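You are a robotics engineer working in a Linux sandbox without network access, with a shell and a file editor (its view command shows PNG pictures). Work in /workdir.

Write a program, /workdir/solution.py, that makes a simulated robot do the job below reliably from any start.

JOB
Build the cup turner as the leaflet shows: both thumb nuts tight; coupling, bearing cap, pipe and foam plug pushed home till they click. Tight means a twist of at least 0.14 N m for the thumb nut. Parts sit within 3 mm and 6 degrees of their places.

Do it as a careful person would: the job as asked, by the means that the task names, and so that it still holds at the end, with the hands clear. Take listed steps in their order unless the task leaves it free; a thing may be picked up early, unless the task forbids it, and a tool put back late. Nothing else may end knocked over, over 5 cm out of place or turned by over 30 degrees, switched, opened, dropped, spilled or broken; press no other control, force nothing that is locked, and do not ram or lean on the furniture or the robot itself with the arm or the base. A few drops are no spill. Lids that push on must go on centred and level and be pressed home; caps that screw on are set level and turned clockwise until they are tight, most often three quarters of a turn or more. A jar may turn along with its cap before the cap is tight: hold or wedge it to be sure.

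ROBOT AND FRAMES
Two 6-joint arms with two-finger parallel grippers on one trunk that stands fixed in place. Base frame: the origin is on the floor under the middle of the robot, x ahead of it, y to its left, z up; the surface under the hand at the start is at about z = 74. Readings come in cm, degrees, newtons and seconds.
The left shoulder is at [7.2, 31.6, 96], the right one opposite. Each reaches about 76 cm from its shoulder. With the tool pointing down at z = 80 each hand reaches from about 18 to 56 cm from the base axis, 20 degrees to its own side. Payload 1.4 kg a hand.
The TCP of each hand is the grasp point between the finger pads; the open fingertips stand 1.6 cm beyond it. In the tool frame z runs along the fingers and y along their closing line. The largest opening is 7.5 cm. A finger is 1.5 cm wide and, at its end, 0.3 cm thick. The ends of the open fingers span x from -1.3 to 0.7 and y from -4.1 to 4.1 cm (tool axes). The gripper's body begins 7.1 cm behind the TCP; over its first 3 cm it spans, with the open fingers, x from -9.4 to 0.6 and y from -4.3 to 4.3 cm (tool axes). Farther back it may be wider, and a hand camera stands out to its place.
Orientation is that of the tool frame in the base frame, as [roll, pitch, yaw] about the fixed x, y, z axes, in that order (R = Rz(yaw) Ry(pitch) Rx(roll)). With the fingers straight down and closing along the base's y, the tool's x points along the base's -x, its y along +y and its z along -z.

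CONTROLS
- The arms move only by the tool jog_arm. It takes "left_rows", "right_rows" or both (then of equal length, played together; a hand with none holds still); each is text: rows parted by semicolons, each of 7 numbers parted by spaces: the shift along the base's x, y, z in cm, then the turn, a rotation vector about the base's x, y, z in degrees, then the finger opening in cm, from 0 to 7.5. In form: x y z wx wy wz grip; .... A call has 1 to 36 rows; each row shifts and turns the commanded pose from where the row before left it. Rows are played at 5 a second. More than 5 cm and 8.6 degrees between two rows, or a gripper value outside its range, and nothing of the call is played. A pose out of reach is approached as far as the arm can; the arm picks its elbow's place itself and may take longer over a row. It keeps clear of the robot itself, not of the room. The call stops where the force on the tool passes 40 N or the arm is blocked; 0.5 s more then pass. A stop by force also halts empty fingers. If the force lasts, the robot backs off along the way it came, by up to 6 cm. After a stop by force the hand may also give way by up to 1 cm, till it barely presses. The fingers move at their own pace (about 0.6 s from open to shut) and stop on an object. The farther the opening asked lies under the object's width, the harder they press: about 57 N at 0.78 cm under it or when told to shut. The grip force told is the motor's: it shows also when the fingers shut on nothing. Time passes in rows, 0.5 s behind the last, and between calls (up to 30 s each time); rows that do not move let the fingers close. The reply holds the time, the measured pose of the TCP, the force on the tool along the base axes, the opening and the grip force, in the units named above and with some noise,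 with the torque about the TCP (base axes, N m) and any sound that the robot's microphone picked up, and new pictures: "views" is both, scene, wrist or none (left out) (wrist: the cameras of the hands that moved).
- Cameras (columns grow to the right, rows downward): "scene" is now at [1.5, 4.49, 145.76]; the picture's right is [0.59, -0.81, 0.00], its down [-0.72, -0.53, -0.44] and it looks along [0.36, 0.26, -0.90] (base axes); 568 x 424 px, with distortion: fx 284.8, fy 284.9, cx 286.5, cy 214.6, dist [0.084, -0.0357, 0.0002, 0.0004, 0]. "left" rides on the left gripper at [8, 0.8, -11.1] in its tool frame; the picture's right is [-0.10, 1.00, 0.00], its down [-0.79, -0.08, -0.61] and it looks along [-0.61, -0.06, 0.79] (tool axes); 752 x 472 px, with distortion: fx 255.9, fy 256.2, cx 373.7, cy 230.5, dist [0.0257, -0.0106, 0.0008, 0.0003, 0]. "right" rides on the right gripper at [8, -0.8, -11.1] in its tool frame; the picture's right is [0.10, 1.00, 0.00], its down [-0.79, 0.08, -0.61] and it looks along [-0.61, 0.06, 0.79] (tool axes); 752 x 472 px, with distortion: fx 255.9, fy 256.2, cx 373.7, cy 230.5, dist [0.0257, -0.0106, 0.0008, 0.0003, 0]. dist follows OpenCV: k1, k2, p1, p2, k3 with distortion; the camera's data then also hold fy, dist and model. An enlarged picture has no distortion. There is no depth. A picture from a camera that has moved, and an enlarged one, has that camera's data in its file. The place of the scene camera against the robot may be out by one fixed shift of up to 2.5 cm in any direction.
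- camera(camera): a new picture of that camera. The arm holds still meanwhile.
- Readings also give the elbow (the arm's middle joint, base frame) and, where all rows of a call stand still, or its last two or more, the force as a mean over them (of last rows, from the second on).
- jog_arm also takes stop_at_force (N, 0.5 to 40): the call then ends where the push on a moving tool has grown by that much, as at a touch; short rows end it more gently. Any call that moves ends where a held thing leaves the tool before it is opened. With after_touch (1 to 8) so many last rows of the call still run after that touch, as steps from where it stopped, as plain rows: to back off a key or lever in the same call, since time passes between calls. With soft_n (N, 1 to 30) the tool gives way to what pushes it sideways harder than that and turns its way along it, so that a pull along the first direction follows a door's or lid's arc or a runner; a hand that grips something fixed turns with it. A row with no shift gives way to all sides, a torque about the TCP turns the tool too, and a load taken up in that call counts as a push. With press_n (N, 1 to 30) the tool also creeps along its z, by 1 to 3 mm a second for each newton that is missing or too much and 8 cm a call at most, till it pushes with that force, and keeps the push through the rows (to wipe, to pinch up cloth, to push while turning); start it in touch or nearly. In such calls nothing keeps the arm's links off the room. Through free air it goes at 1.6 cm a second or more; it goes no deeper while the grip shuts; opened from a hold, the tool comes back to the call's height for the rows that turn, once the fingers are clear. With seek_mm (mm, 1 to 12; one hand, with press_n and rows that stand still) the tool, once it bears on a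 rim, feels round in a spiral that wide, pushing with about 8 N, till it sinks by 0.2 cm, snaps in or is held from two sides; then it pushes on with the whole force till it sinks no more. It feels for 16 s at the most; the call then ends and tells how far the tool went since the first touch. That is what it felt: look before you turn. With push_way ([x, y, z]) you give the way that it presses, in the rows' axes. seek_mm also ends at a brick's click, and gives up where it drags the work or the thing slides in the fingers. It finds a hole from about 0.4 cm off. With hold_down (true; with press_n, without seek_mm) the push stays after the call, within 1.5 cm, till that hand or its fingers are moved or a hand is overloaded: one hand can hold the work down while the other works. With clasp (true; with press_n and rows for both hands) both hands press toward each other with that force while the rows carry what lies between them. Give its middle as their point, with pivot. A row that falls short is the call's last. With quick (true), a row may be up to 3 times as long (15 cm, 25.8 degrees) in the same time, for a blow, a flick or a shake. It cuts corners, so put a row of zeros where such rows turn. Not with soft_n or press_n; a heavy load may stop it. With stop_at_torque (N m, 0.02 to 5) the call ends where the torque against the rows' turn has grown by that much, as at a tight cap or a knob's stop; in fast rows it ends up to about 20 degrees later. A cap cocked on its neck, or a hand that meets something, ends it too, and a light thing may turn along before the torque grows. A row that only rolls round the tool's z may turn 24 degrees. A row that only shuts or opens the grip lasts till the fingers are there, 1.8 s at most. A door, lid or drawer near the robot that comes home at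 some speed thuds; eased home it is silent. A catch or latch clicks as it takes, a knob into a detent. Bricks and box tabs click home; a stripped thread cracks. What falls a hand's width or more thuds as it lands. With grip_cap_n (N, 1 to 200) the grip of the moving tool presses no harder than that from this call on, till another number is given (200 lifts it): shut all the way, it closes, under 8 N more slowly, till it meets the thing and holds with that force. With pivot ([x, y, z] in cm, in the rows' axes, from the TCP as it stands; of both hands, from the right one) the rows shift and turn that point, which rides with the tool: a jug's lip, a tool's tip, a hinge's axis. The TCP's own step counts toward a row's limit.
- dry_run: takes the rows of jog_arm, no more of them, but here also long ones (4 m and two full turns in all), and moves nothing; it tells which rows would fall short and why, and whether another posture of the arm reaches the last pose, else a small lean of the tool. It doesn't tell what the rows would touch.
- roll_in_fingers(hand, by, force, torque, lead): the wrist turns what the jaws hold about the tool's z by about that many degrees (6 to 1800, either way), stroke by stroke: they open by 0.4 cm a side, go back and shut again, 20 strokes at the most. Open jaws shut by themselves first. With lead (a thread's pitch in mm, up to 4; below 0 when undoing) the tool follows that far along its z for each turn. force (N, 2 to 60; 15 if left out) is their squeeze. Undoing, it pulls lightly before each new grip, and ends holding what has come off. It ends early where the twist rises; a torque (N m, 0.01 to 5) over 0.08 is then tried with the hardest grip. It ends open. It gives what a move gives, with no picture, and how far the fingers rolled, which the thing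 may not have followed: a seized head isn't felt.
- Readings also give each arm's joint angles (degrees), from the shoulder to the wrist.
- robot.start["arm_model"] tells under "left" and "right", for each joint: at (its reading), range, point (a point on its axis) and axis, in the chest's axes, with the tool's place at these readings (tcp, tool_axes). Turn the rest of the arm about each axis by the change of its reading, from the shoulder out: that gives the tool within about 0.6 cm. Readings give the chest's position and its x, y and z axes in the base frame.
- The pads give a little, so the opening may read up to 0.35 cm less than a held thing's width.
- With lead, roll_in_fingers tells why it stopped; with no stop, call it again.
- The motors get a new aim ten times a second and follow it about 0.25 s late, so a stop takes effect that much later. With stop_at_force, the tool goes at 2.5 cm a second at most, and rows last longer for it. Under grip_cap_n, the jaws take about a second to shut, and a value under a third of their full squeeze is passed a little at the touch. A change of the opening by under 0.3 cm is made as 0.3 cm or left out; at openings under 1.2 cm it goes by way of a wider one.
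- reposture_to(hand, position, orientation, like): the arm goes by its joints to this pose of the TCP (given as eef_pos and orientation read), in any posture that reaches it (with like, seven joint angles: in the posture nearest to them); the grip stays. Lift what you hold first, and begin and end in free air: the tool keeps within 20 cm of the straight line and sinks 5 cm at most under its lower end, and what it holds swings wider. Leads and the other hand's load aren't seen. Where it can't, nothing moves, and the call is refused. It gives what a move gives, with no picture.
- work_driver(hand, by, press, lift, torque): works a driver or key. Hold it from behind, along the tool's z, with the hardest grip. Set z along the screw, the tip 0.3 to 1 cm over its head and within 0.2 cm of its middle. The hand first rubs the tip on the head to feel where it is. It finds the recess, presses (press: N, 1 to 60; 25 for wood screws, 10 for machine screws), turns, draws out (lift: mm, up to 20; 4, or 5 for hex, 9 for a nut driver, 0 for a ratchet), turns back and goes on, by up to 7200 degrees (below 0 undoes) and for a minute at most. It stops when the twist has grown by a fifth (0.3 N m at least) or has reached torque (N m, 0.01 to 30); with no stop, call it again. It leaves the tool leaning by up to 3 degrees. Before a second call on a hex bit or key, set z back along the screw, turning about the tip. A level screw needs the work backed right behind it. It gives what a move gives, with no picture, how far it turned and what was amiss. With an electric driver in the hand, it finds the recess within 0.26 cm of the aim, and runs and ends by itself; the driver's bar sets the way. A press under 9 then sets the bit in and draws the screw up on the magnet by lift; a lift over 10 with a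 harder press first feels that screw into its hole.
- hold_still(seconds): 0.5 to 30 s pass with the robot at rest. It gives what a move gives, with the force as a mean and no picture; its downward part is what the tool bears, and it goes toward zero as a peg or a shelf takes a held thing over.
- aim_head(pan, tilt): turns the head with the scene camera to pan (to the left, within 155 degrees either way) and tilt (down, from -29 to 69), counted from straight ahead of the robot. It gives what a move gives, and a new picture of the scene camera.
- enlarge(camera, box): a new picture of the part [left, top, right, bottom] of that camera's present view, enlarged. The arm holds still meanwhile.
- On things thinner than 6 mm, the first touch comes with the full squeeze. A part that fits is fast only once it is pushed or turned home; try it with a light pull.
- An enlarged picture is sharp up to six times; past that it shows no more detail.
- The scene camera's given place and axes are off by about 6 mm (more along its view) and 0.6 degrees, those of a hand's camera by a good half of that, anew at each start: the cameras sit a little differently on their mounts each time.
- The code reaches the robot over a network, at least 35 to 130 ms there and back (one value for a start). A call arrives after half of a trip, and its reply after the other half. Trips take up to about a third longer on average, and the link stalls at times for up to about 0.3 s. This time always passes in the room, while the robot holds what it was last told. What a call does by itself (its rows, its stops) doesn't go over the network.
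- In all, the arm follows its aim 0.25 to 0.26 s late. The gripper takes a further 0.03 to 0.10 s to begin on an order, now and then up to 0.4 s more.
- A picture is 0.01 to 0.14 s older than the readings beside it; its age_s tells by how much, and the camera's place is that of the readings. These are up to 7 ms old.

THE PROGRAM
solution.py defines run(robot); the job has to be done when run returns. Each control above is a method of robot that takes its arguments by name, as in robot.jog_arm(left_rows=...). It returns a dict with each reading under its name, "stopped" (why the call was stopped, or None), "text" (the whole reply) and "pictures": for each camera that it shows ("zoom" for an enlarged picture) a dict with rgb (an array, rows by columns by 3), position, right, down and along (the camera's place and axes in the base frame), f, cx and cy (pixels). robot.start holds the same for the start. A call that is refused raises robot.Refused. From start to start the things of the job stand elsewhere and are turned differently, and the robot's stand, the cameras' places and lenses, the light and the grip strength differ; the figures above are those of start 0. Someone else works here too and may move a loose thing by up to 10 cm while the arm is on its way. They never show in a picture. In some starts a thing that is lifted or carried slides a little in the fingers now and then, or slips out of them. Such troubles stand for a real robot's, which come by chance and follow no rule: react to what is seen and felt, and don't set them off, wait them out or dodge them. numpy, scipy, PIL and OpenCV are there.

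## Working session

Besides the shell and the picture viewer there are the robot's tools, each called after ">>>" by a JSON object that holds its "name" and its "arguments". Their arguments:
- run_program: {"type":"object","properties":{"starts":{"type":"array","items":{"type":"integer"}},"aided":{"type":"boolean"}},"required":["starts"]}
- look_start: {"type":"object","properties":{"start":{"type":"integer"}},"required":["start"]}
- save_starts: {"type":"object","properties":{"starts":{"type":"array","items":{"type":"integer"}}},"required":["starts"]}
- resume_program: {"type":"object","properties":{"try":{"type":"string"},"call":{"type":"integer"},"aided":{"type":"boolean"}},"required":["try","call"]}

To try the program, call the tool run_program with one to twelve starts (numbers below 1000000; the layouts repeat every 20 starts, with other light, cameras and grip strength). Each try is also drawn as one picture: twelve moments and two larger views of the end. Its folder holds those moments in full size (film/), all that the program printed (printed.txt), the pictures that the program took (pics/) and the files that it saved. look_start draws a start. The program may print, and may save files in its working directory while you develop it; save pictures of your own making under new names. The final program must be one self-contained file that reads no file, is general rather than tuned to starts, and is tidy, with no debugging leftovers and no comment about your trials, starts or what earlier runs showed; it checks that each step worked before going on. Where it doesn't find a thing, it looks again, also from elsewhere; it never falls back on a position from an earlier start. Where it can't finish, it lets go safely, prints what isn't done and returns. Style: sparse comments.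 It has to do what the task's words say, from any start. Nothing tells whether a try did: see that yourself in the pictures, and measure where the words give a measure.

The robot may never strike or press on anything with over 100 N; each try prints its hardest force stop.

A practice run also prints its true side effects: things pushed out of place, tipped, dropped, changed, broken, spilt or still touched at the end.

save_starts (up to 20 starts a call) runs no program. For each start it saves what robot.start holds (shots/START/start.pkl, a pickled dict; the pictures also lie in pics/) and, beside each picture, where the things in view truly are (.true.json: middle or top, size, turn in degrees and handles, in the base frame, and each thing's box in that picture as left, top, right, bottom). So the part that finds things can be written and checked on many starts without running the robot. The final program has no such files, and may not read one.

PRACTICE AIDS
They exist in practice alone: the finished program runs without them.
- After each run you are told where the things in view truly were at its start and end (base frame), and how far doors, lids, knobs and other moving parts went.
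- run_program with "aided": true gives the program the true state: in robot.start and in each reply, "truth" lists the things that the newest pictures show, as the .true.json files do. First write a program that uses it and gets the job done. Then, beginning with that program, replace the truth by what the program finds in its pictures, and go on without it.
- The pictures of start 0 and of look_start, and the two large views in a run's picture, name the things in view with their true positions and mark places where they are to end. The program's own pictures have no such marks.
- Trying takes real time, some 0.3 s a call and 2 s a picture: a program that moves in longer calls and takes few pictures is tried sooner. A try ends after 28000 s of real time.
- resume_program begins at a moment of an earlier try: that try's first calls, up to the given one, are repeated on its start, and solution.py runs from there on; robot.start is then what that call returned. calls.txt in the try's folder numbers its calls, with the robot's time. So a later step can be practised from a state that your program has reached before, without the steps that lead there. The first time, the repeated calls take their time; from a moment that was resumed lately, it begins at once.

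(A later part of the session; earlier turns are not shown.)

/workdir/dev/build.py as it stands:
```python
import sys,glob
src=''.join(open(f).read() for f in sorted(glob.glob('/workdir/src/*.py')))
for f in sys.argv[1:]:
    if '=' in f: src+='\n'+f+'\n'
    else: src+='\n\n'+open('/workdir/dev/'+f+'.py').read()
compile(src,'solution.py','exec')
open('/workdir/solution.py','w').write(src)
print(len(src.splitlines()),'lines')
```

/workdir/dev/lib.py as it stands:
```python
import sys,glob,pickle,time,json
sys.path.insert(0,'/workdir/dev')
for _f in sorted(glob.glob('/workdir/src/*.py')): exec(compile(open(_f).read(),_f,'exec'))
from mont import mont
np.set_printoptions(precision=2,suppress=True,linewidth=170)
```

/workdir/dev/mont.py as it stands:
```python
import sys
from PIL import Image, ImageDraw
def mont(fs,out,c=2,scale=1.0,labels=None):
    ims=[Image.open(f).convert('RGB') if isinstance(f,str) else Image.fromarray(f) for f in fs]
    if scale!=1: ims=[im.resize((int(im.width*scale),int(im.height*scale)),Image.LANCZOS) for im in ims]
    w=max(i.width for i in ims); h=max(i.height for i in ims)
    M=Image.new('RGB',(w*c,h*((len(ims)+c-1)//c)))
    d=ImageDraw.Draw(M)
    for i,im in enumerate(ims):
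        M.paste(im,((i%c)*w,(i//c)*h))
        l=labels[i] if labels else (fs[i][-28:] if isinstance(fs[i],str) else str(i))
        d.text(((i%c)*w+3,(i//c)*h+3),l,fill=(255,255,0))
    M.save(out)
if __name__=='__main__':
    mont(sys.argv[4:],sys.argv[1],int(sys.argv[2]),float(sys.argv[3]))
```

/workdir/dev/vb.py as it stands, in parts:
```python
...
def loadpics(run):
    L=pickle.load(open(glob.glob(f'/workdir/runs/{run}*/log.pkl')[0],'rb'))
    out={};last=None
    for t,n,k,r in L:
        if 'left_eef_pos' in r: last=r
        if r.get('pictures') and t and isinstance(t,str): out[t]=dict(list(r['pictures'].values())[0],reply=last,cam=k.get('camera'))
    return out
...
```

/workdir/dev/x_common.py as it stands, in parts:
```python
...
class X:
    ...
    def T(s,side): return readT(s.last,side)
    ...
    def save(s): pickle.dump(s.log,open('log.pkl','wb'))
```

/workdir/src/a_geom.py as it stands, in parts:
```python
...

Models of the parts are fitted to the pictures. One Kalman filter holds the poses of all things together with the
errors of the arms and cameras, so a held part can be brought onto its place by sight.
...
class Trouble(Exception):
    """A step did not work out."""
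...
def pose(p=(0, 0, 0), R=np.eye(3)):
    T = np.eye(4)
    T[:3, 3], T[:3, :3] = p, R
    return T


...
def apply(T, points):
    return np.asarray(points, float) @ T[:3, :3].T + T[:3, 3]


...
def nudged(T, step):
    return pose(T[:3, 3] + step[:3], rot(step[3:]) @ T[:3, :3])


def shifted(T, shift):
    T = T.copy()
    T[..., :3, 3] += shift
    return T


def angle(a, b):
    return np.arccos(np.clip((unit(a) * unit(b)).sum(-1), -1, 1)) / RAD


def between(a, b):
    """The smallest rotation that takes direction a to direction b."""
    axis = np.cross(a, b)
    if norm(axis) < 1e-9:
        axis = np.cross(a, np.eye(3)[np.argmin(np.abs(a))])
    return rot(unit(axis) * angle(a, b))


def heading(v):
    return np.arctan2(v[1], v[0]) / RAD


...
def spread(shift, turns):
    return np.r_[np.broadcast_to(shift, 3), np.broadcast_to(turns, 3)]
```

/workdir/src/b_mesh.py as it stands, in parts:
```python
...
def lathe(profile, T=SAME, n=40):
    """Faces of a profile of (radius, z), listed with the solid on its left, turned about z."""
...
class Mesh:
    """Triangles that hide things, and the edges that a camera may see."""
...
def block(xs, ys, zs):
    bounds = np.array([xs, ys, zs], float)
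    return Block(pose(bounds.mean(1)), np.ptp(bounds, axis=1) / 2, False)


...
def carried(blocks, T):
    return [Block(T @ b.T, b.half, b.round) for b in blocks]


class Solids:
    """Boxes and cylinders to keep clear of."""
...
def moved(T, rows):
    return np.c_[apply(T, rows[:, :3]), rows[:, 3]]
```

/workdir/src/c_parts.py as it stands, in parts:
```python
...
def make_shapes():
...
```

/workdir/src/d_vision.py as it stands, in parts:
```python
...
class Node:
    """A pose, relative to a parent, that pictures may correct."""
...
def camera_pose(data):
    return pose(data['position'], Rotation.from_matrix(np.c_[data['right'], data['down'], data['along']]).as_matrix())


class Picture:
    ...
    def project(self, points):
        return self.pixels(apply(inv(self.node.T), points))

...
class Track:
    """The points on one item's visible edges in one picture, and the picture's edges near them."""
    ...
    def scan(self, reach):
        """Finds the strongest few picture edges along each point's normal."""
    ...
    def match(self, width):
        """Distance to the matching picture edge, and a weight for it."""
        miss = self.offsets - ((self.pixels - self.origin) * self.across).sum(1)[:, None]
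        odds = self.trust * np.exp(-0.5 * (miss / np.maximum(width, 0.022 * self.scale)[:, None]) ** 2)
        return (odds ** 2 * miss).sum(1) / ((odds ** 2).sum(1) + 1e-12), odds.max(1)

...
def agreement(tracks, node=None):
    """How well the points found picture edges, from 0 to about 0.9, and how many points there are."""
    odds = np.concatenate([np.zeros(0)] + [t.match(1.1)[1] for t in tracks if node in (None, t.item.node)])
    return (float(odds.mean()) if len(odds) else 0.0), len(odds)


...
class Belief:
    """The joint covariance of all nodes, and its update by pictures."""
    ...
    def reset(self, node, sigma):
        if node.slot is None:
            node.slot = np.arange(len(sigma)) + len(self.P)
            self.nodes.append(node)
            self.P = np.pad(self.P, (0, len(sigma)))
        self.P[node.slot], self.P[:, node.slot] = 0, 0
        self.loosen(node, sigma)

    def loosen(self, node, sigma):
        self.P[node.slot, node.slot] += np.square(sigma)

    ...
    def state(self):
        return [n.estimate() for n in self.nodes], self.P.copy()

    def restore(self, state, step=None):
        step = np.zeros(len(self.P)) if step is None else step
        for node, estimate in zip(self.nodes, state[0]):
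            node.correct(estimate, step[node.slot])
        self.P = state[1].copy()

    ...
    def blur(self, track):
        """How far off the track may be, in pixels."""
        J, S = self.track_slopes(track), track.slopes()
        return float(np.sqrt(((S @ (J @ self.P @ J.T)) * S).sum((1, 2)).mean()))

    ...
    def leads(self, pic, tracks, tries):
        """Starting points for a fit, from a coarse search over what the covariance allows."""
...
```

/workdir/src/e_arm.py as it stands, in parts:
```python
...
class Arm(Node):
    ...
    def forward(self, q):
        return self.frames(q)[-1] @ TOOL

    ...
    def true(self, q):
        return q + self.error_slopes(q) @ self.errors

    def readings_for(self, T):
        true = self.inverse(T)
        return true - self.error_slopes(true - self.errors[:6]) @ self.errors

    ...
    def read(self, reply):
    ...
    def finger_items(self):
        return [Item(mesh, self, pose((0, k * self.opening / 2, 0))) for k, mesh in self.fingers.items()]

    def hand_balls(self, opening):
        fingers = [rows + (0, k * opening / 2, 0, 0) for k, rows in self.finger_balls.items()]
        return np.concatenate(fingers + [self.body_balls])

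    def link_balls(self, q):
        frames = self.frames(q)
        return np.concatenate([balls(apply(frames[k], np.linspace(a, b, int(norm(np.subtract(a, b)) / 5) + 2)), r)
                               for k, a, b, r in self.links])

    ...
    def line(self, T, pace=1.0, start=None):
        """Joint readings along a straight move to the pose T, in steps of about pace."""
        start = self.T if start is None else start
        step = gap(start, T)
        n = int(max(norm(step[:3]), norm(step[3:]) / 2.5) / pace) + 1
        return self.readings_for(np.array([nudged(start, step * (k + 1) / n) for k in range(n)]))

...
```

```bash
cd /workdir && cat > src/f_scene.py <<'E'


# ---------------------------------------------------------------- the scene, and looking at it

class Thing(Node):
    def __init__(self, name, shape):
        super().__init__()
        self.name, self.shape, self.item = name, shape, Item(shape.mesh, self)
        self.known = self.fitted = False

    def corners(self):
        return apply(self.T, self.shape.mesh.corners)


class Scene:
    def __init__(self, robot):
        self.robot, self.belief, self.sounds = robot, Belief(), ''
        self.left, self.right = self.arms = [Arm(robot, side, self.belief) for side in ('left', 'right')]
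        self.table = Node(local=pose((35, 20, 74)))
        self.belief.reset(self.table, (0, 0, 0.3, 0.05, 0.05, 0))
        trunk = Node()
        self.belief.reset(trunk, spread(1.2, 0))
        self.head = Node(Node(trunk, camera_pose(robot.start['pictures']['scene'])))
        self.belief.reset(self.head, spread((0.6, 0.6, 0.9), 0.6))
        self.cameras = {'scene': self.head, 'left': self.left.camera, 'right': self.right.camera}
        self.lenses = {name: Picture(robot.start['pictures'][name], node) for name, node in self.cameras.items()}
        self.things = {name: Thing(name, shape) for name, shape in make_shapes().items()}
        self.plate = Item(Mesh(box((-15, 12.5), (-75, 75), (87, 89))), Node())
        self.limbs = [Mesh(lathe([(0, -3), (r, -3), (r, norm(np.subtract(b, a)) + 3), (0, norm(np.subtract(b, a)) + 3)],
                                 pose(a, between(Z, np.subtract(b, a))), 8)) for _, a, b, r in self.left.links]

    def call(self, name, **arguments):
        reply = getattr(self.robot, name)(**arguments)
        if 'left_eef_pos' in reply:
            for arm in self.arms:
                arm.read(reply)
        return reply

    def known(self):
        return [thing for thing in self.things.values() if thing.known]

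    def put(self, thing, parent, T, sigma):
        """Sets the belief about a thing anew; sigma is in the parent's axes."""
        thing.parent, thing.local, thing.known = parent, inv(parent.T) @ T, True
        self.belief.reset(thing, sigma)

    def items(self):
        """All that may be seen or hide something."""
        out = [thing.item for thing in self.known()] + [self.plate]
        for arm in self.arms:
            frames = arm.frames(arm.true(arm.q))
            out += arm.finger_items() + [Item(arm.body, arm)]
            out += [Item(mesh, Node(local=frames[link[0]])) for mesh, link in zip(self.limbs, arm.links)]
        return out

    def aim_head(self, point):
        way = point - self.head.T[:3, 3]
        tilt = np.clip(angle(way, Z) - 90, -29, 69)
        data = self.call('aim_head', pan=round(heading(point), 1), tilt=round(tilt, 1))['pictures']['scene']
        self.head.parent.local = camera_pose(data)
        self.belief.loosen(self.head, spread(0.02, 0.04))
        return Picture(data, self.head)

    def picture(self, camera, points=None, margin=1.0):
        """A new picture, enlarged so that it just shows the points."""
        lens = self.lenses[camera]
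        if points is not None:
            pixels = np.clip(lens.project(points), 0, lens.size)
            border = margin * lens.f[0] / norm(np.mean(points, 0) - lens.node.T[:3, 3])
            half = max(((np.ptp(pixels, axis=0) / 2 + border) / lens.size).max(), 1 / 12) * lens.size
            if half[0] < 0.42 * lens.size[0]:
                middle = np.clip((pixels.min(0) + pixels.max(0)) / 2, half, lens.size - half)
                box_ = [int(round(v)) for v in (*(middle - half), *(middle + half))]
                return Picture(self.call('enlarge', camera=camera, box=box_)['pictures']['zoom'], lens.node)
        return Picture(self.call('camera', camera=camera)['pictures'][camera], lens.node)

    def register(self, pic, only=None):
        """Fits what is known to a picture, the surest first; tells how well each node's edges agree."""
        belief, others, scores = self.belief, self.items(), {}
        todo = [i for i in others if isinstance(i.node, Thing) or i.node is pic.node.parent and i.mesh is not i.node.body]
        todo = [i for i in todo if only is None or i.node in only]
        while todo:
            tracks = [t for t in (Track(pic, item, others) for item in todo) if t.count >= 10]
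            if not tracks:
                break
            blurs = np.array([belief.blur(t) for t in tracks])
            limit = 5 if blurs.min() < 5 else 1.7 * blurs.min()
            batch, todo = ([t for t, b in zip(tracks, blurs) if (b <= limit) == near] for near in (True, False))
            items, todo, before = [t.item for t in batch], [t.item for t in todo], belief.state()
            reach = np.clip(2.5 * blurs[blurs <= limit].max(), 3, 12)
            trials = []
            for step in [None] if limit == 5 else belief.leads(pic, batch, int(min(12 + 3 * limit, 120))):
                fitted = belief.fit(pic, items, others, reach, step)
                trials.append((agreement(fitted)[0], step, fitted, {i.node: agreement(fitted, i.node) for i in items},
                               belief.state()))
                belief.restore(before)
            _, step, fitted, found, after = max(trials, key=lambda trial: trial[0])
            good = [i for i in items if found[i.node][0] > (0.3 if step is None else 0.38)]
            if len(good) == len(items):
                belief.restore(after)
            elif good:
                belief.fit(pic, good, others, reach, step)
            scores.update(found)
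        return scores

    def look(self, camera, *groups):
        """Takes a wide picture for None and an enlarged one for each group of points; the best scores."""
        scores = {}
        for points in groups:
            for node, (score, _) in self.register(self.picture(camera, points() if points else None)).items():
                scores[node] = score
        return scores
E
cat > src/h_move.py <<'E'


# ---------------------------------------------------------------- moving

class Mover(Scene):
    def other(self, arm):
        return self.right if arm is self.left else self.left

    def jog(self, arm, aims, **options):
        rows, reply = arm.rows(aims), None
        for k in range(0, len(rows), 36):
            reply = self.call('jog_arm', views='none', **{arm.side + '_rows': ';'.join(rows[k:k + 36])}, **options)
            if reply['stopped']:
                arm.aim = arm.q
                return reply
        arm.aim = aims[-1]
        return reply

    def follow(self, arm, path, **options):
        """Moves through free air."""
        if np.isnan(path).any():
            raise Trouble('a pose is out of reach')
        aims, way = arm.aims(path)
        reply = self.jog(arm, aims, **options)
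        if reply['stopped']:
            raise Trouble(f'the {arm.side} arm was stopped')
        arm.aim = arm.q + np.where(way == 0, np.clip(arm.aim - arm.q, -arm.friction, arm.friction), way * arm.friction)

    def slide(self, arm, T, pace=1.0):
        self.follow(arm, arm.line(T, pace))

    def settle(self, arm, T, within=0.04, tip=None):
        """Corrects the joints until the tool, or its point tip, lies within that distance of its place."""
        for _ in range(5):
            miss = gap(arm.T, T)
            lever = 0 * Z if tip is None else tip - arm.T[:3, 3]
            if norm(miss[:3] + np.cross(miss[3:], lever) * RAD) < within and norm(miss[3:]) < 10 * within:
                return
            step = arm.readings_for(T) - arm.q
            step[np.abs(step) < within * np.array([0.5, 0.5, 0.6, 1, 1, 4])] = 0
            self.follow(arm, arm.q + np.outer((0.7, 1), step))

    def fingers(self, arm, opening, **options):
        arm.order = float(np.clip(opening, 0, WIDEST))
        self.jog(arm, [arm.aim], **options)

    def room(self, arm=None, without=()):
        """What an arm has to keep clear of."""
        blocks = carried([block((-30, 60), (-100, 100), (-10, 0))], self.table.T)
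        blocks += [block((-20, 12.8), (-78, 78), (86, 89.5)), rod(10, 60, 150)]
        for thing in self.known():
            if thing not in without and (arm is None or thing is not arm.held):
                blocks += carried(thing.shape.blocks, thing.T)
        if arm is not None and self.other(arm) not in without:
            blocks += self.other(arm).blocks()
        return Solids(blocks)

    def clearance(self, arm, room, q, hand):
        q = arm.true(q)
        return min(room.clearance(moved(arm.forward(q), hand)), room.clearance(arm.link_balls(q)))

    def load(self, arm, opening):
        hand = arm.hand_balls(opening)
        return np.concatenate([hand, moved(arm.held.local, arm.held.shape.balls)]) if arm.held else hand

    def route(self, arm, goal, opening):
        """Joint readings that lead to the goal with room to spare."""
        room, hand, random = self.room(arm), self.load(arm, opening), self.belief.random
        ends = [(arm.forward(q)[:3, 3], self.clearance(arm, room, q, hand)) for q in (arm.q, goal)]

        def steps(points, pace):
            legs = []
            for a, b in zip(points, points[1:]):
                n = max(norm((b - a)[:3]) / 4.2, norm((b - a)[3:]) / 7.5) / pace
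                legs.append(np.linspace(a, b, int(n) + 2)[1:])
            return np.concatenate(legs)

        def free(points, spare):
            for q in random.permutation(steps(points, 0.5)):
                at = arm.forward(q)[:3, 3]
                need = min([spare] + [c - 0.25 + 0.15 * norm(at - p) for p, c in ends])
                if self.clearance(arm, room, q, hand) < need:
                    return False
            return True

        routes = [[arm.q, goal]]
        for k in range(260):
            lifts = np.array([[0, -1, -0.3, 0.6, 0, 0]]) * random.uniform(2, 14 + k / 8, (2, 1))
            vias = np.array([arm.q, goal]) + lifts + random.normal(size=(2, 6)) * k / 14
            vias = np.clip(vias, np.maximum(LOW + 2, (-180, -90, 26, -90, 0, -180)), HIGH - 2)
            routes.append([arm.q, *[vias, vias[:1], vias[1:], [vias.mean(0)]][k % 4], goal])
        routes.sort(key=lambda points: len(steps(points, 0.5)))
        for spare in (2.2, 1.0):
            for points in routes:
                if free(points, spare):
                    return steps(points, 0.75 if arm.held else 1.0)
        raise Trouble(f'the {arm.side} arm finds no way')

    def travel(self, arm, T, opening=None):
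        goal = arm.readings_for(T) if T.shape == (4, 4) else T
        opening = arm.opening if opening is None else opening
        path = self.route(arm, goal, max(opening, arm.opening))
        if not arm.held:
            arm.order = opening
        self.follow(arm, np.concatenate([path, [goal]]))

    def park(self, arm):
        goal = np.array([-75.0, -25, 112, 70, 90, 0])
        if np.abs(arm.q - goal).max() > 4:
            self.travel(arm, goal)
E
python - <<'E'
exec(open('/workdir/dev/lib.py').read())
class R: start=pickle.load(open('/workdir/shots/0/start.pkl','rb'))
b=Belief()
for s in('left','right'):
    a=Arm(R,s,b)
    for q in ([-75.0, -25, 112, 70, 90, 0],[-60,-20,120,70,90,-60],[-70,-10,100,75,90,-60]):
        q=np.array(q,float);print(s,a.forward(q)[:3,3],[f[:3,3] for f in a.frames(q)[2:5]])
E
```

```text
left [ 11.26  49.65 103.35] [array([  3.63,  21.15, 119.93]), array([  9.88,  44.48, 127.2 ]), array([ 10.63,  47.28, 120.39])]
left [12.77 49.35 98.41] [array([  2.49,  23.91, 120.81]), array([ 15.07,  45.71, 122.46]), array([ 15.71,  46.82, 115.17])]
left [ 11.32  55.75 104.21] [array([  5.12,  27.57, 122.  ]), array([ 13.5 ,  50.59, 128.  ]), array([ 14.15,  52.39, 120.85])]
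right [ 11.26 -49.65 103.35] [array([  3.63, -21.15, 119.93]), array([  9.88, -44.48, 127.2 ]), array([ 10.63, -47.28, 120.39])]
right [ 12.77 -49.35  98.41] [array([  2.49, -23.91, 120.81]), array([ 15.07, -45.71, 122.46]), array([ 15.71, -46.82, 115.17])]
right [ 11.32 -55.75 104.21] [array([  5.12, -27.57, 122.  ]), array([ 13.5 , -50.59, 128.  ]), array([ 14.15, -52.39, 120.85])]
```

```bash
cd /workdir && sed -i 's/\[-75.0, -25, 112, 70, 90, 0\]/[-88.0, -25, 112, 70, 90, 0]/' src/h_move.py && cat > dev/hooks.py <<'E'
# ---- development hooks
import pickle, time, os, traceback
from PIL import Image
np.set_printoptions(precision=2, suppress=True, linewidth=170)
DEV = dict(n=0, calls=0, t=0.0, save=True, log=[], t0=time.time(), tracks=[])

def say(*a):
    print(f"[{DEV['calls']} {DEV['t']:.0f}s]", *a)

def overlay(pic, tracks):
    im = pic.rgb.copy()
    for t in tracks:
        w = t.match(1.1)[1] if hasattr(t, 'offsets') else np.ones(len(t.pixels))
        for p, n, a in zip(t.pixels, t.normal, w):
            d = np.array([-n[1], n[0]])
            cv2.line(im, tuple(((p - d) * 16).astype(int).tolist()), tuple(((p + d) * 16).astype(int).tolist()),
                     (0, 255, 0) if a > 0.35 else (255, 0, 255), 1, cv2.LINE_AA, 4)
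    return im

def nm(n): return getattr(n, 'name', getattr(n, 'side', '?'))

_register = Scene.register
def register(self, pic, *a, **k):
    t = time.time()
    before = {n: inv(pic.node.T) @ n.T for n in self.known()}
    scores = _register(self, pic, *a, **k)
    DEV['n'] += 1
    cam = [k for k, v in self.cameras.items() if v is pic.node][0]
    txt = ' '.join(f"{nm(n)}:{s[0]:.2f}/{s[1]}" + (f"({norm((inv(pic.node.T) @ n.T - before[n])[:3, 3]):.2f})" if n in before else '') for n, s in scores.items())
    say(f"  pic{DEV['n']} {cam} x{pic.f[0] / self.lenses[cam].f[0]:.1f} {time.time() - t:.1f}s", txt)
    if DEV['save']:
        others = self.items()
        tr = [t for t in (Track(pic, i, others) for i in others if i.node in scores and i.mesh is not getattr(i.node, 'body', 0)) if t.count]
        for t in tr: t.scan(3)
        Image.fromarray(overlay(pic, tr)).save(f"v{DEV['n']:03d}.jpg", quality=88)
    return scores
Scene.register = register

_call = Scene.call
def call(self, name, **k):
    r = _call(self, name, **k)
    DEV['calls'] += 1
    DEV['t'] = r.get('t', DEV['t'])
    DEV['last'] = r if 't' in r else DEV.get('last')
    DEV['log'].append((name, k, {a: b for a, b in r.items() if a not in ('pictures', 'truth')}))
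    extra = [l for l in r.get('text', '').split('\n') if l and not l.startswith(('left_', 'right_', 't:', 'chest', 'head pan', 'truth'))]
    if name not in ('camera', 'enlarge', 'aim_head') and (extra or r.get('stopped')): say('   ', name, 'stopped', r.get('stopped'), ' | '.join(extra)[:400])
    return r
Scene.call = call

def from_truth(s):
    tr = {}
    for t in s.robot.start['truth']: tr.setdefault(t['name'], []).append(t)
    def put(name, T, sg=(0.2, 0.2, 0.03, 0.2, 0.2, 1.5)): s.put(s.things[name], s.table, T, np.array(sg))
    def at(n, z=None, k=0):
        t = tr[n][k]
        return pose((*t['centre'][:2], t['centre'][2] if z is None else z), rot(t['yaw'] * Z))
    put('base', at('turner base', 74))
    M, P = at('motor parts board', 74), at('pipe parts board', 74)
    put('motor board', M); put('pipe board', P)
    for n, B, p in (('motor upright', M, (-8, 6, 1.8)), ('pipe upright', M, (-1, 6, 1.8)), ('motor', M, (6.33, 6, 5.0)),
                    ('coupling', P, (1.5, 1.5, 3.15)), ('bush', P, (8.5, 1.5, 3.6)), ('foam plug', P, (-6.7, 1.5, 4.7)), ('pipe', P, (0, 9.5, 2.87))):
        put(n, B @ pose(p), (0.25, 0.25, 0.04, 1, 1, 1.5))
    for n, m, k in (('drip tray', 'drip tray', 0), ('clamp bar', 'clamp bar', 0), ('first nut', 'thumb nut', 0), ('second nut', 'thumb nut', 1)):
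        if m in tr and len(tr[m]) > k: put(n, at(m, k=k), (0.2, 0.2, 0.05, 0.5, 0.5, 1.5))

def tool(p, yaw=0, lean=0, side=0):
    return pose(p, rot(yaw * Z) @ rot(side * X) @ rot((180 - lean) * Y))

def run(robot):
    try:
        main(robot)
    except Exception:
        print(traceback.format_exc()[-1500:])
    finally:
        pickle.dump(DEV['log'], open('log.pkl', 'wb'))
        say('done', f"{time.time() - DEV['t0']:.0f}s real, cpu {time.process_time():.0f}")
E
cat > dev/t1.py <<'E'
def main(robot):
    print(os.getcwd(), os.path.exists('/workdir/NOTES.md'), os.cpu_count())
    s = Mover(robot); from_truth(s)
    s.register(s.lenses['scene'])
    for a in s.arms:
        s.register(s.lenses[a.side]); say(a.errors, gap(a.camera.T, camera_pose(robot.start['pictures'][a.side])))
    a = s.left; B = s.things['base'].T; M = s.things['motor board'].T
    for T in (tool(B[:3, 3] + (0, 5, 14), 0, 0), tool(B[:3, 3] + (0, 5, 12), 70, 10), tool(M[:3, 3] + (-2, -8, 18), 30, 10), tool(B[:3, 3] + (2, 0, 10), -90, 0, -10), tool(B[:3, 3] + (0, 0, 8), 0, 30), tool(B[:3, 3] + (0, 5, 8), 0, 0)):
        s.travel(a, T); say('arrived', gap(a.T, T)); s.look('left', None); say(a.errors)
    rng = np.random.default_rng(0)
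    T0 = a.T
    for k in range(14):
        T = nudged(T0, rng.normal(size=6) * spread(0.15, 0.4) * (1 if k % 2 else 3))
        s.slide(a, T); out = [gap(a.T, T)[:3]]; dq = a.readings_for(T) - a.q
        for i in range(3):
            step = a.readings_for(T) - a.q
            step[np.abs(step) < 0.04 * np.array([0.5, 0.5, 0.6, 1, 1, 4])] = 0
            s.follow(a, a.q + np.outer((0.7, 1), step)); out.append(gap(a.T, T)[:3])
        say(*out, dq)
    # stiffness: press shut fingertips on the base
    s.fingers(a, 0)
    P = apply(s.things['base'].T, (-6, 0, 2.1))
    T = tool(P + 2.6 * Z); s.slide(a, T); s.settle(a, T); s.look('left', None)
    q0 = a.q.copy(); T = a.T
    for k in range(1, 16):
        d = k * 0.2 if k < 9 else 1.6 + (k - 8) * 0.4
        a2 = a.readings_for(shifted(T, -d * Z)); way = np.sign(a.readings_for(shifted(T, -Z)) - q0) * [0, 1, 1, 1, 0, 0]
        s.jog(a, [a2 + way * a.friction] * 3)
        say(f'{d:.1f}', 'tip above base', apply(inv(s.things['base'].T), a.T[:3, 3])[2] - 2.1, gap(T, a.T), a.force, a.aim - a.q)
        if k in (8, 15): s.look('left', None); say(a.errors)
    s.slide(a, shifted(T, 2 * Z))
    r = s.jog(a, list(a.line(shifted(T, -3 * Z), 0.3)), stop_at_force=10); say(r['text'], gap(T, a.T))
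    for k in range(3):
        s.jog(a, [a.aim] * 3); say(gap(T, a.T), a.force)
    T1 = a.T; s.jog(a, list(a.line(shifted(T1, 4 * Z), 1))); say(gap(T1, a.T))
    s.park(a); s.park(s.right); s.look('scene', None)
E
python dev/build.py hooks t1
```

```text
1227 lines
```

>>> {"name": "run_program", "arguments": {"starts": [0], "aided": true}}

```text
start 0: the program ran to its end; ended at 136 s after 102 calls; force stops 0; side effects: none; picture: runs/008_start0/film.png
truly, at the start (base frame, cm): turner base middle [32.5, 30.0, 75.0], turned -90.0 degrees; motor upright middle [37.2, 70.3, 81.0], turned -89.0 degrees; pipe upright middle [37.4, 63.3, 80.0], turned -89.0 degrees; drip tray middle [19.7, 11.2, 76.7], turned 67.0 degrees; geared motor middle [37.6, 55.2, 79.0], turned 97.0 degrees; clamp bar middle [45.1, 72.1, 76.4], turned -4.0 degrees; bearing bush middle [31.6, -8.9, 77.6], turned -95.0 degrees; thumb nut middle [31.1, 59.6, 76.4], turned 131.0 degrees; thumb nut middle [29.8, 47.2, 74.6], turned 6.0 degrees; shaft coupling middle [31.8, -1.8, 77.1], turned 89.0 degrees; bearing cap middle [19.9, 66.8, 76.4], turned 180.0 degrees; banded pipe middle [39.8, -0.5, 76.8], turned -95.0 degrees; green foam plug middle [31.9, 6.4, 78.6], turned -91.0 degrees; motor parts board middle [31.4, 62.2, 75.4], turned -89.0 degrees; pipe parts board middle [30.3, -0.3, 75.0], turned -91.0 degrees; purple t-shirt middle [35.1, -39.0, 76.8], its own corners (two of the hem, then the upper outer ends) [[33.3, -45.3, 74.2], [42.0, -42.4, 74.2], [44.7, -39.4, 74.1], [26.9, -43.4, 74.1]], the middle of its top edge [37.2, -29.0, 74.2], 20% lying open
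truly, at the end (base frame, cm): turner base middle [32.5, 30.0, 75.0], turned -90.0 degrees; motor upright middle [37.2, 70.3, 81.0], turned -89.0 degrees; pipe upright middle [37.4, 63.3, 80.0], turned -89.0 degrees; drip tray middle [19.7, 11.2, 76.7], turned 67.0 degrees; geared motor middle [37.6, 55.2, 79.0], turned 97.0 degrees; clamp bar middle [45.1, 72.1, 76.4], turned -4.0 degrees; bearing bush middle [31.6, -8.9, 77.6], turned -95.0 degrees; thumb nut middle [31.1, 59.6, 76.4], turned 131.0 degrees; thumb nut middle [29.8, 47.2, 74.6], turned 6.0 degrees; shaft coupling middle [31.8, -1.8, 77.1], turned 89.0 degrees; banded pipe middle [39.8, -0.5, 76.8], turned -95.0 degrees; green foam plug middle [31.9, 6.4, 78.6], turned -91.0 degrees; motor parts board middle [31.4, 62.2, 75.4], turned -89.0 degrees; purple t-shirt middle [35.1, -39.0, 76.8], its own corners (two of the hem, then the upper outer ends) [[33.3, -45.3, 74.2], [42.0, -42.4, 74.2], [44.7, -39.4, 74.1], [26.9, -43.4, 74.1]], the middle of its top edge [37.2, -29.0, 74.2], 20% lying open
: the force on the tool changed by as much as was asked; the commanded pose now lies on the row's line, as far along as the tool got left joints allow a turn about the tool's z of: [110.0, -130.0] | stopped in row 17 (left hand): the force on the tool changed by as much as was asked; the commanded pose now lies on the row's line, as far along as the tool got
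[95 118s] t: 118.1
left_eef_pos: [32.39, 35.95, 77.68]
left_orientation: [-178.1, 0.6, -176.1]
left_ft_force: [0.9, 0.8, 1.1]
left_moment: [0.02, 0.05, 0.01]
left_gripper_width: 0.0
left_grasp_force: 43.9
left_joint angles: [-12.5, 26.1, 0.0, 123.1, 30.5, 88.0, -8.6]
left_elbow: [19.3, 32.91, 119.7]
right_eef_pos: [27.1, -2.98, 99.45]
right_orientation: [178.9, 0.1, -179.7]
right_ft_force: [0.2, 0.8, 0.0]
right_moment: [0.01, 0.03, -0.03]
right_gripper_width: 7.5
right_grasp_force: 0.1
right_joint angles: [46.3, 21.7, 0.0, 75.3, 82.1, 89.3, 46.0]
right_elbow: [14.1, -21.52, 120.51]
left joints allow a turn about the tool's z of: [110.0, -130.0]
chest position: [-0.0, -0.0, 95.99]
chest axes: [[1.0, 0.0, 0.0], [0.0, 1.0, 0.0], [0.0, 0.0, 1.0]]
head pan, tilt: [36.3, 63.8]
stopped in row 17 (left hand): the force on the tool changed by as much as was asked; the commanded pose now lies on the row's line, as far along as the tool got [ 0.14  0.05 -1.15  0.06 -0.27 -0.04]
[96 119s]     jog_arm stopped None left joints allow a turn about the tool's z of: [110.0, -130.0]
[96 119s] [ 0.13  0.07 -1.15  0.06 -0.27 -0.04] [1.6 1.  0.8]
[97 120s]     jog_arm stopped None left joints allow a turn about the tool's z of: [110.0, -130.0]
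[97 120s] [ 0.13  0.07 -1.15  0.06 -0.27 -0.04] [1.2 0.7 1.8]
[98 122s]     jog_arm stopped None left joints allow a turn about the tool's z of: [110.0, -130.0]
[98 122s] [ 0.13  0.07 -1.15  0.06 -0.27 -0.04] [ 1.  -0.4  1.6]
[99 123s]     jog_arm stopped None left joints allow a turn about the tool's z of: [110.0, -130.0]
[99 123s] [-0.23 -0.01  3.3  -0.14  0.57  0.1 ]
[100 128s]     jog_arm stopped None left joints allow a turn about the tool's z of: [130.0, -130.0]
[101 136s]     jog_arm stopped None right joints allow a turn about the tool's z of: [130.0, -130.0]
[102 136s]   pic13 scene x1.0 0.2s base:0.66/118(0.03) motor board:0.82/26(0.01) pipe board:0.52/79(0.07) motor upright:0.43/44(0.01) pipe upright:0.53/38(0.00) drip tray:0.40/67(0.05) motor:0.39/29(0.01) coupling:0.65/14(0.08) bush:0.55/24(0.08) pipe:0.80/38(0.08) foam plug:0.76/22(0.06)
[102 136s] done 66s real, cpu 14
```

```bash
cd /workdir && grep -v "joints allow" runs/008_start0/printed.txt | head -75 | cut -c1-330
```

```text
/workdir/runs/008_start0 True 2
[0 0s]   pic1 scene x1.0 1.5s base:0.67/123(0.88) motor board:0.75/34(0.83) pipe board:0.45/73(0.73) motor upright:0.48/34(0.83) pipe upright:0.44/38(0.83) drip tray:0.40/67(0.60) motor:0.41/29(0.71) first nut:0.47/11(0.77) second nut:0.64/11(0.67) coupling:0.68/14(0.77) bush:0.50/24(0.71) pipe:0.77/37(0.76) foam plug:0.63/22(0.
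[0 0s]   pic2 left x1.0 2.4s left:0.58/159 base:0.74/229(2.40) motor board:0.80/151(0.84) motor upright:0.47/15(1.42) pipe upright:0.57/73(1.31) motor:0.42/41(1.51) clamp bar:0.59/15(1.97) first nut:0.60/22(0.88) second nut:0.65/22(1.38) pipe board:0.83/72(4.39) pipe:0.62/48(4.54) foam plug:0.63/63(3.86)
[0 0s] [ 0.93 -0.41  1.32 -0.3   1.15 -2.95  0.01 -0.    0.    0.   -0.    0.   -0.    0.   -0.01] [-0.66 -0.24 -0.15 -0.1  -1.15  3.97]
[0 0s]   pic3 right x1.0 2.4s right:0.61/173 base:0.66/251(1.50) pipe board:0.80/76(1.13) drip tray:0.47/147(1.20) coupling:0.59/30(1.11) bush:0.41/45(1.04) pipe:0.65/57(1.20) foam plug:0.45/45(1.18) motor board:0.78/64(2.00) motor:0.39/23(2.00) second nut:0.53/15(1.76)
[0 0s] [-0.41  0.37 -0.26  0.96  0.15  0.15 -0.01 -0.   -0.   -0.    0.   -0.    0.    0.    0.  ] [-0.68  0.18  0.41  0.96 -0.64  0.47]
[1 12s] arrived [ 0.06 -0.08  0.18  0.08 -0.39 -0.15]
[2 12s]   pic4 left x1.0 0.7s base:0.70/406(0.92) motor board:0.83/125(1.24) pipe board:0.80/136(1.07) motor:0.57/114(1.14) second nut:0.60/40(1.00) pipe:0.60/75(0.99) foam plug:0.57/131(0.91) left:0.63/161 pipe upright:0.58/73(1.27) drip tray:0.76/55(0.90) first nut:0.46/47(1.17)
[2 12s] [ 1.24  0.51 -0.08  0.73  2.01 -2.69  0.87  0.73  0.02 -0.02 -0.04 -0.1  -0.07  0.27  0.06]
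[3 15s] arrived [ 0.02  0.33  0.01  0.05 -0.44  0.44]
[4 15s]   pic5 left x1.0 0.3s base:0.73/310(0.24) motor board:0.80/93(0.32) motor:0.46/42(0.27) left:0.56/156
[4 15s] [ 1.26  0.5  -0.02  0.58  1.87 -2.73  0.88  0.71  0.01  0.04 -0.   -0.01 -0.02 -0.15 -0.06]
[5 19s] arrived [-0.   -0.21 -0.21 -0.12  0.15 -0.39]
[6 19s]   pic6 left x1.0 0.3s base:0.71/163(0.22) motor board:0.77/103(0.18) motor upright:0.61/44(0.23) pipe upright:0.61/79(0.20) motor:0.38/69(0.17) first nut:0.46/29(0.18) second nut:0.57/37(0.18) left:0.60/156
[6 19s] [ 1.31  0.42  0.03  0.62  1.85 -2.65  0.81  0.83  0.23  0.03 -0.02  0.02  0.08 -0.13  0.04]
[7 26s] arrived [-0.08 -0.04  0.12  0.21  0.43  0.02]
[8 26s]   pic7 left x1.0 0.2s base:0.77/244(0.41) pipe board:0.60/38(0.57) left:0.50/155
[8 26s] [ 1.38  0.36 -0.08  0.74  2.07 -2.47  0.57  1.09  0.78 -0.04  0.04 -0.04 -0.17  0.37  0.05]
[9 30s] arrived [ 0.28  0.28  0.06  0.7  -0.78  0.72]
[10 30s]   pic8 left x1.0 0.4s base:0.66/504(0.32) motor board:0.83/362(0.49) pipe board:0.76/384(0.30) motor:0.60/49(0.45) pipe:0.43/68(0.23) foam plug:0.59/124(0.25) left:0.62/157 second nut:0.56/37(0.38)
[10 30s] [ 1.31  0.56 -0.39  0.92  2.08 -2.75  0.74  0.76  0.33  0.05 -0.01 -0.05 -0.07  0.19 -0.17]
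[11 33s] arrived [-0.06  0.   -0.12  0.02  0.5  -0.21]
[12 33s]   pic9 left x1.0 0.3s base:0.74/488(0.09) motor board:0.78/160(0.13) pipe board:0.78/156(0.08) motor:0.48/138(0.12) second nut:0.43/53(0.10) pipe:0.51/62(0.10) foam plug:0.60/48(0.08) left:0.59/157
[12 33s] [ 1.39  0.55 -0.41  0.92  2.14 -2.69  0.73  0.66  0.45  0.11 -0.06  0.02 -0.06 -0.02 -0.02]
[16 37s] [-0.03  0.07  0.24] [ 0.14 -0.03 -0.03] [-0.18 -0.04 -0.02] [ 0.26 -0.05  0.  ] [-0.15 -0.64  0.13  0.14 -0.05 -0.23]
[20 41s] [-0.26 -0.13 -0.19] [ 0.06  0.01 -0.02] [-0.07 -0.    0.03] [0.28 0.13 0.08] [-0.04  0.56 -0.09  0.5  -0.41 -0.15]
[24 44s] [-0.17 -0.04  0.13] [ 0.08 -0.08 -0.12] [-0.3  -0.03 -0.15] [ 0.11 -0.08 -0.02] [ 0.06 -0.55  0.38  0.08  0.09  0.15]
[28 48s] [-0.06  0.04 -0.02] [ 0.01  0.08 -0.  ] [ 0.16 -0.09  0.16] [ 0.02  0.08 -0.08] [ 0.13  0.09 -0.04  0.12  0.46  0.2 ]
[32 52s] [-0.29  0.   -0.17] [ 0.1  -0.04  0.08] [-0.2   0.02  0.01] [ 0.19 -0.01  0.04] [-0.33  0.43  0.    0.43 -0.45 -0.33]
[36 56s] [ 0.18 -0.03  0.2 ] [-0.01  0.02 -0.02] [-0.2  -0.03 -0.  ] [ 0.13  0.05 -0.14] [ 0.19 -0.4  -0.13 -0.01  0.16  0.24]
[40 59s] [ 0.01 -0.02  0.07] [-0.01 -0.02 -0.09] [-0.14 -0.1  -0.02] [0.2  0.03 0.08] [ 0.08 -0.12 -0.06  0.12  0.06  0.05]
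[44 63s] [-0.25  0.08 -0.18] [0.14 0.08 0.03] [-0.15 -0.08  0.07] [-0.02 -0.06 -0.06] [-0.33  0.33  0.14  0.14 -0.15 -0.05]
[48 67s] [ 0.02  0.1  -0.14] [ 0.05 -0.04  0.05] [-0.02  0.01  0.06] [ 0.21 -0.02 -0.  ] [-0.22  0.61 -0.43  0.23 -0.09 -0.13]
[52 70s] [-0.15 -0.06  0.19] [0.14 0.03 0.01] [-0.2   0.01 -0.09] [-0.05 -0.06 -0.03] [ 0.17 -0.47  0.13  0.4   0.16 -0.02]
[56 74s] [ 0.05 -0.01 -0.03] [-0.43 -0.06 -0.12] [0.13 0.04 0.04] [-0.03  0.07 -0.06] [-0.3   0.02  0.01 -0.17 -0.5   0.08]
[60 78s] [-0.18 -0.05 -0.26] [-0.03 -0.05  0.03] [ 0.11 -0.03  0.09] [-0.1   0.    0.12] [ 0.14  0.4   0.23 -0.15  0.18  0.1 ]
[64 82s] [0.31 0.08 0.05] [-0.3  -0.04 -0.05] [0.22 0.11 0.03] [-0.37 -0.05 -0.16] [ 0.09  0.06 -0.35 -0.29  0.31  0.23]
[68 86s] [ 0.14  0.07 -0.09] [0.12 0.12 0.05] [-0.11 -0.05  0.07] [0.16 0.02 0.05] [ 0.02  0.56 -0.51  0.13  0.16 -0.13]
[76 93s]   pic10 left x1.0 0.8s base:0.75/527(0.05) motor board:0.71/197(0.06) pipe board:0.77/144(0.05) motor:0.55/119(0.06) second nut:0.45/61(0.06) pipe:0.51/58(0.05) left:0.14/92
[77 95s] 0.2 tip above base 2.5336557595789855 [ 0.13  0.02 -0.11  0.02 -0.49 -0.  ] [-0.3 -0.5  0.6] [ 0.02  0.82  0.37 -0.33  0.08  0.02]
[78 96s] 0.4 tip above base 2.334073771594228 [ 0.08 -0.04 -0.31  0.02 -0.3  -0.  ] [0.2 0.3 1.3] [-0.08  0.76  0.42 -0.51  0.04 -0.08]
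[79 98s] 0.6 tip above base 2.1248191497174047 [-0.02 -0.02 -0.52  0.01 -0.21 -0.  ] [-0.2 -0.4  1. ] [-0.01  0.83  0.25 -0.51  0.03 -0.01]
[80 99s] 0.8 tip above base 1.9741916725379354 [-0.01 -0.02 -0.67  0.02 -0.31 -0.  ] [0.2 0.3 0.5] [-0.    0.97  0.21 -0.5   0.04 -0.  ]
[81 100s] 1.0 tip above base 1.7838399067205102 [ 0.   -0.01 -0.86  0.02 -0.31 -0.  ] [-0.3  0.1  1.7] [-0.01  0.96  0.24 -0.53  0.04 -0.  ]
[82 101s] 1.2 tip above base 1.5535535039392072 [ 0.01  0.01 -1.09  0.02 -0.31 -0.  ] [-0.2  0.   1.3] [ 0.03  0.9   0.24 -0.47  0.04  0.03]
[83 102s] 1.4 tip above base 1.4932871096365345 [ 0.03 -0.   -1.15  0.02 -0.32 -0.  ] [ 0.5 -0.6  4.4] [ 0.01  1.1   0.36 -0.79  0.04  0.01]
[84 103s] 1.6 tip above base 1.4832688185407021 [ 0.03 -0.   -1.16  0.02 -0.32 -0.  ] [-1.3  0.   5.5] [ 0.01  1.42  0.46 -1.2   0.04  0.01]
[85 103s]   pic11 left x1.0 0.5s base:0.75/539(0.06) motor board:0.67/219(0.08) pipe board:0.76/102(0.05) motor:0.56/86(0.06) second nut:0.45/68(0.06) pipe:0.52/55(0.04) left:0.14/92
[85 103s] [ 1.36  0.51 -0.21  0.72  2.14 -2.73  0.75  0.54  0.42  0.03 -0.09  0.05  0.07  0.03  0.06]
[86 105s] 2.0 tip above base 1.4907484926929242 [-0.03 -0.04 -1.2   0.06 -0.27  0.  ] [-1.4 -0.1  7.8] [-0.06  2.11  0.5  -1.96 -0.01 -0.07]
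[87 106s] 2.4 tip above base 1.4707147491218762 [-0.04 -0.04 -1.22  0.06 -0.27  0.  ] [-0.9 -0.8 12.7] [-0.06  2.77  0.65 -2.76 -0.01 -0.06]
[88 107s] 2.8 tip above base 1.450776115597955 [-0.05 -0.02 -1.24  0.06 -0.27  0.  ] [-1.3 -0.4 14.9] [-0.02  3.44  0.79 -3.56 -0.01 -0.02]
[89 108s] 3.2 tip above base 1.420909473266542 [-0.05 -0.03 -1.27  0.06 -0.17  0.  ] [-3.1 -0.6 19.8] [-0.04  4.01  1.03 -4.46 -0.02 -0.05]
[90 110s] 3.6 tip above base 1.4009124680883018 [-0.04  0.   -1.29  0.06 -0.17  0.  ] [-2.7 -1.2 21.2] [ 0.01  4.66  1.2  -5.28 -0.02  0.  ]
[91 111s] 4.0 tip above base 1.371359693258364 [-0.01 -0.01 -1.32  0.04  0.22  0.  ] [-2.  -1.2 25.5] [-0.05  4.98  1.78 -6.57 -0.08 -0.05]
[92 112s] 4.4 tip above base 1.3314484825181494 [-0.03  0.02 -1.36  0.04  0.22  0.  ] [-2.9 -1.2 28.6] [ 0.01  5.66  1.84 -7.3  -0.08  0.01]
[93 112s]   pic12 left x1.0 0.2s base:0.59/544(0.12) motor board:0.47/222(0.13) pipe board:0.54/100(0.10) motor:0.44/88(0.14) second nut:0.49/67(0.12) pipe:0.55/56(0.12) left:0.15/92
[93 112s] [ 1.34  0.43  0.    0.53  2.14 -2.76  0.64  0.72  0.22  0.05 -0.23  0.    0.19  0.02  0.05]
[95 118s] t: 118.1
left_eef_pos: [32.39, 35.95, 77.68]
left_orientation: [-178.1, 0.6, -176.1]
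left_ft_force: [0.9, 0.8, 1.1]
left_moment: [0.02, 0.05, 0.01]
left_gripper_width: 0.0
left_grasp_force: 43.9
left_joint angles: [-12.5, 26.1, 0.0, 123.1, 30.5, 88.0, -8.6]
left_elbow: [19.3, 32.91, 119.7]
right_eef_pos: [27.1, -2.98, 99.45]
right_orientation: [178.9, 0.1, -179.7]
right_ft_force: [0.2, 0.8, 0.0]
right_moment: [0.01, 0.03, -0.03]
right_gripper_width: 7.5
right_grasp_force: 0.1
right_joint angles: [46.3, 21.7, 0.0, 75.3, 82.1, 89.3, 46.0]
right_elbow: [14.1, -21.52, 120.51]
```

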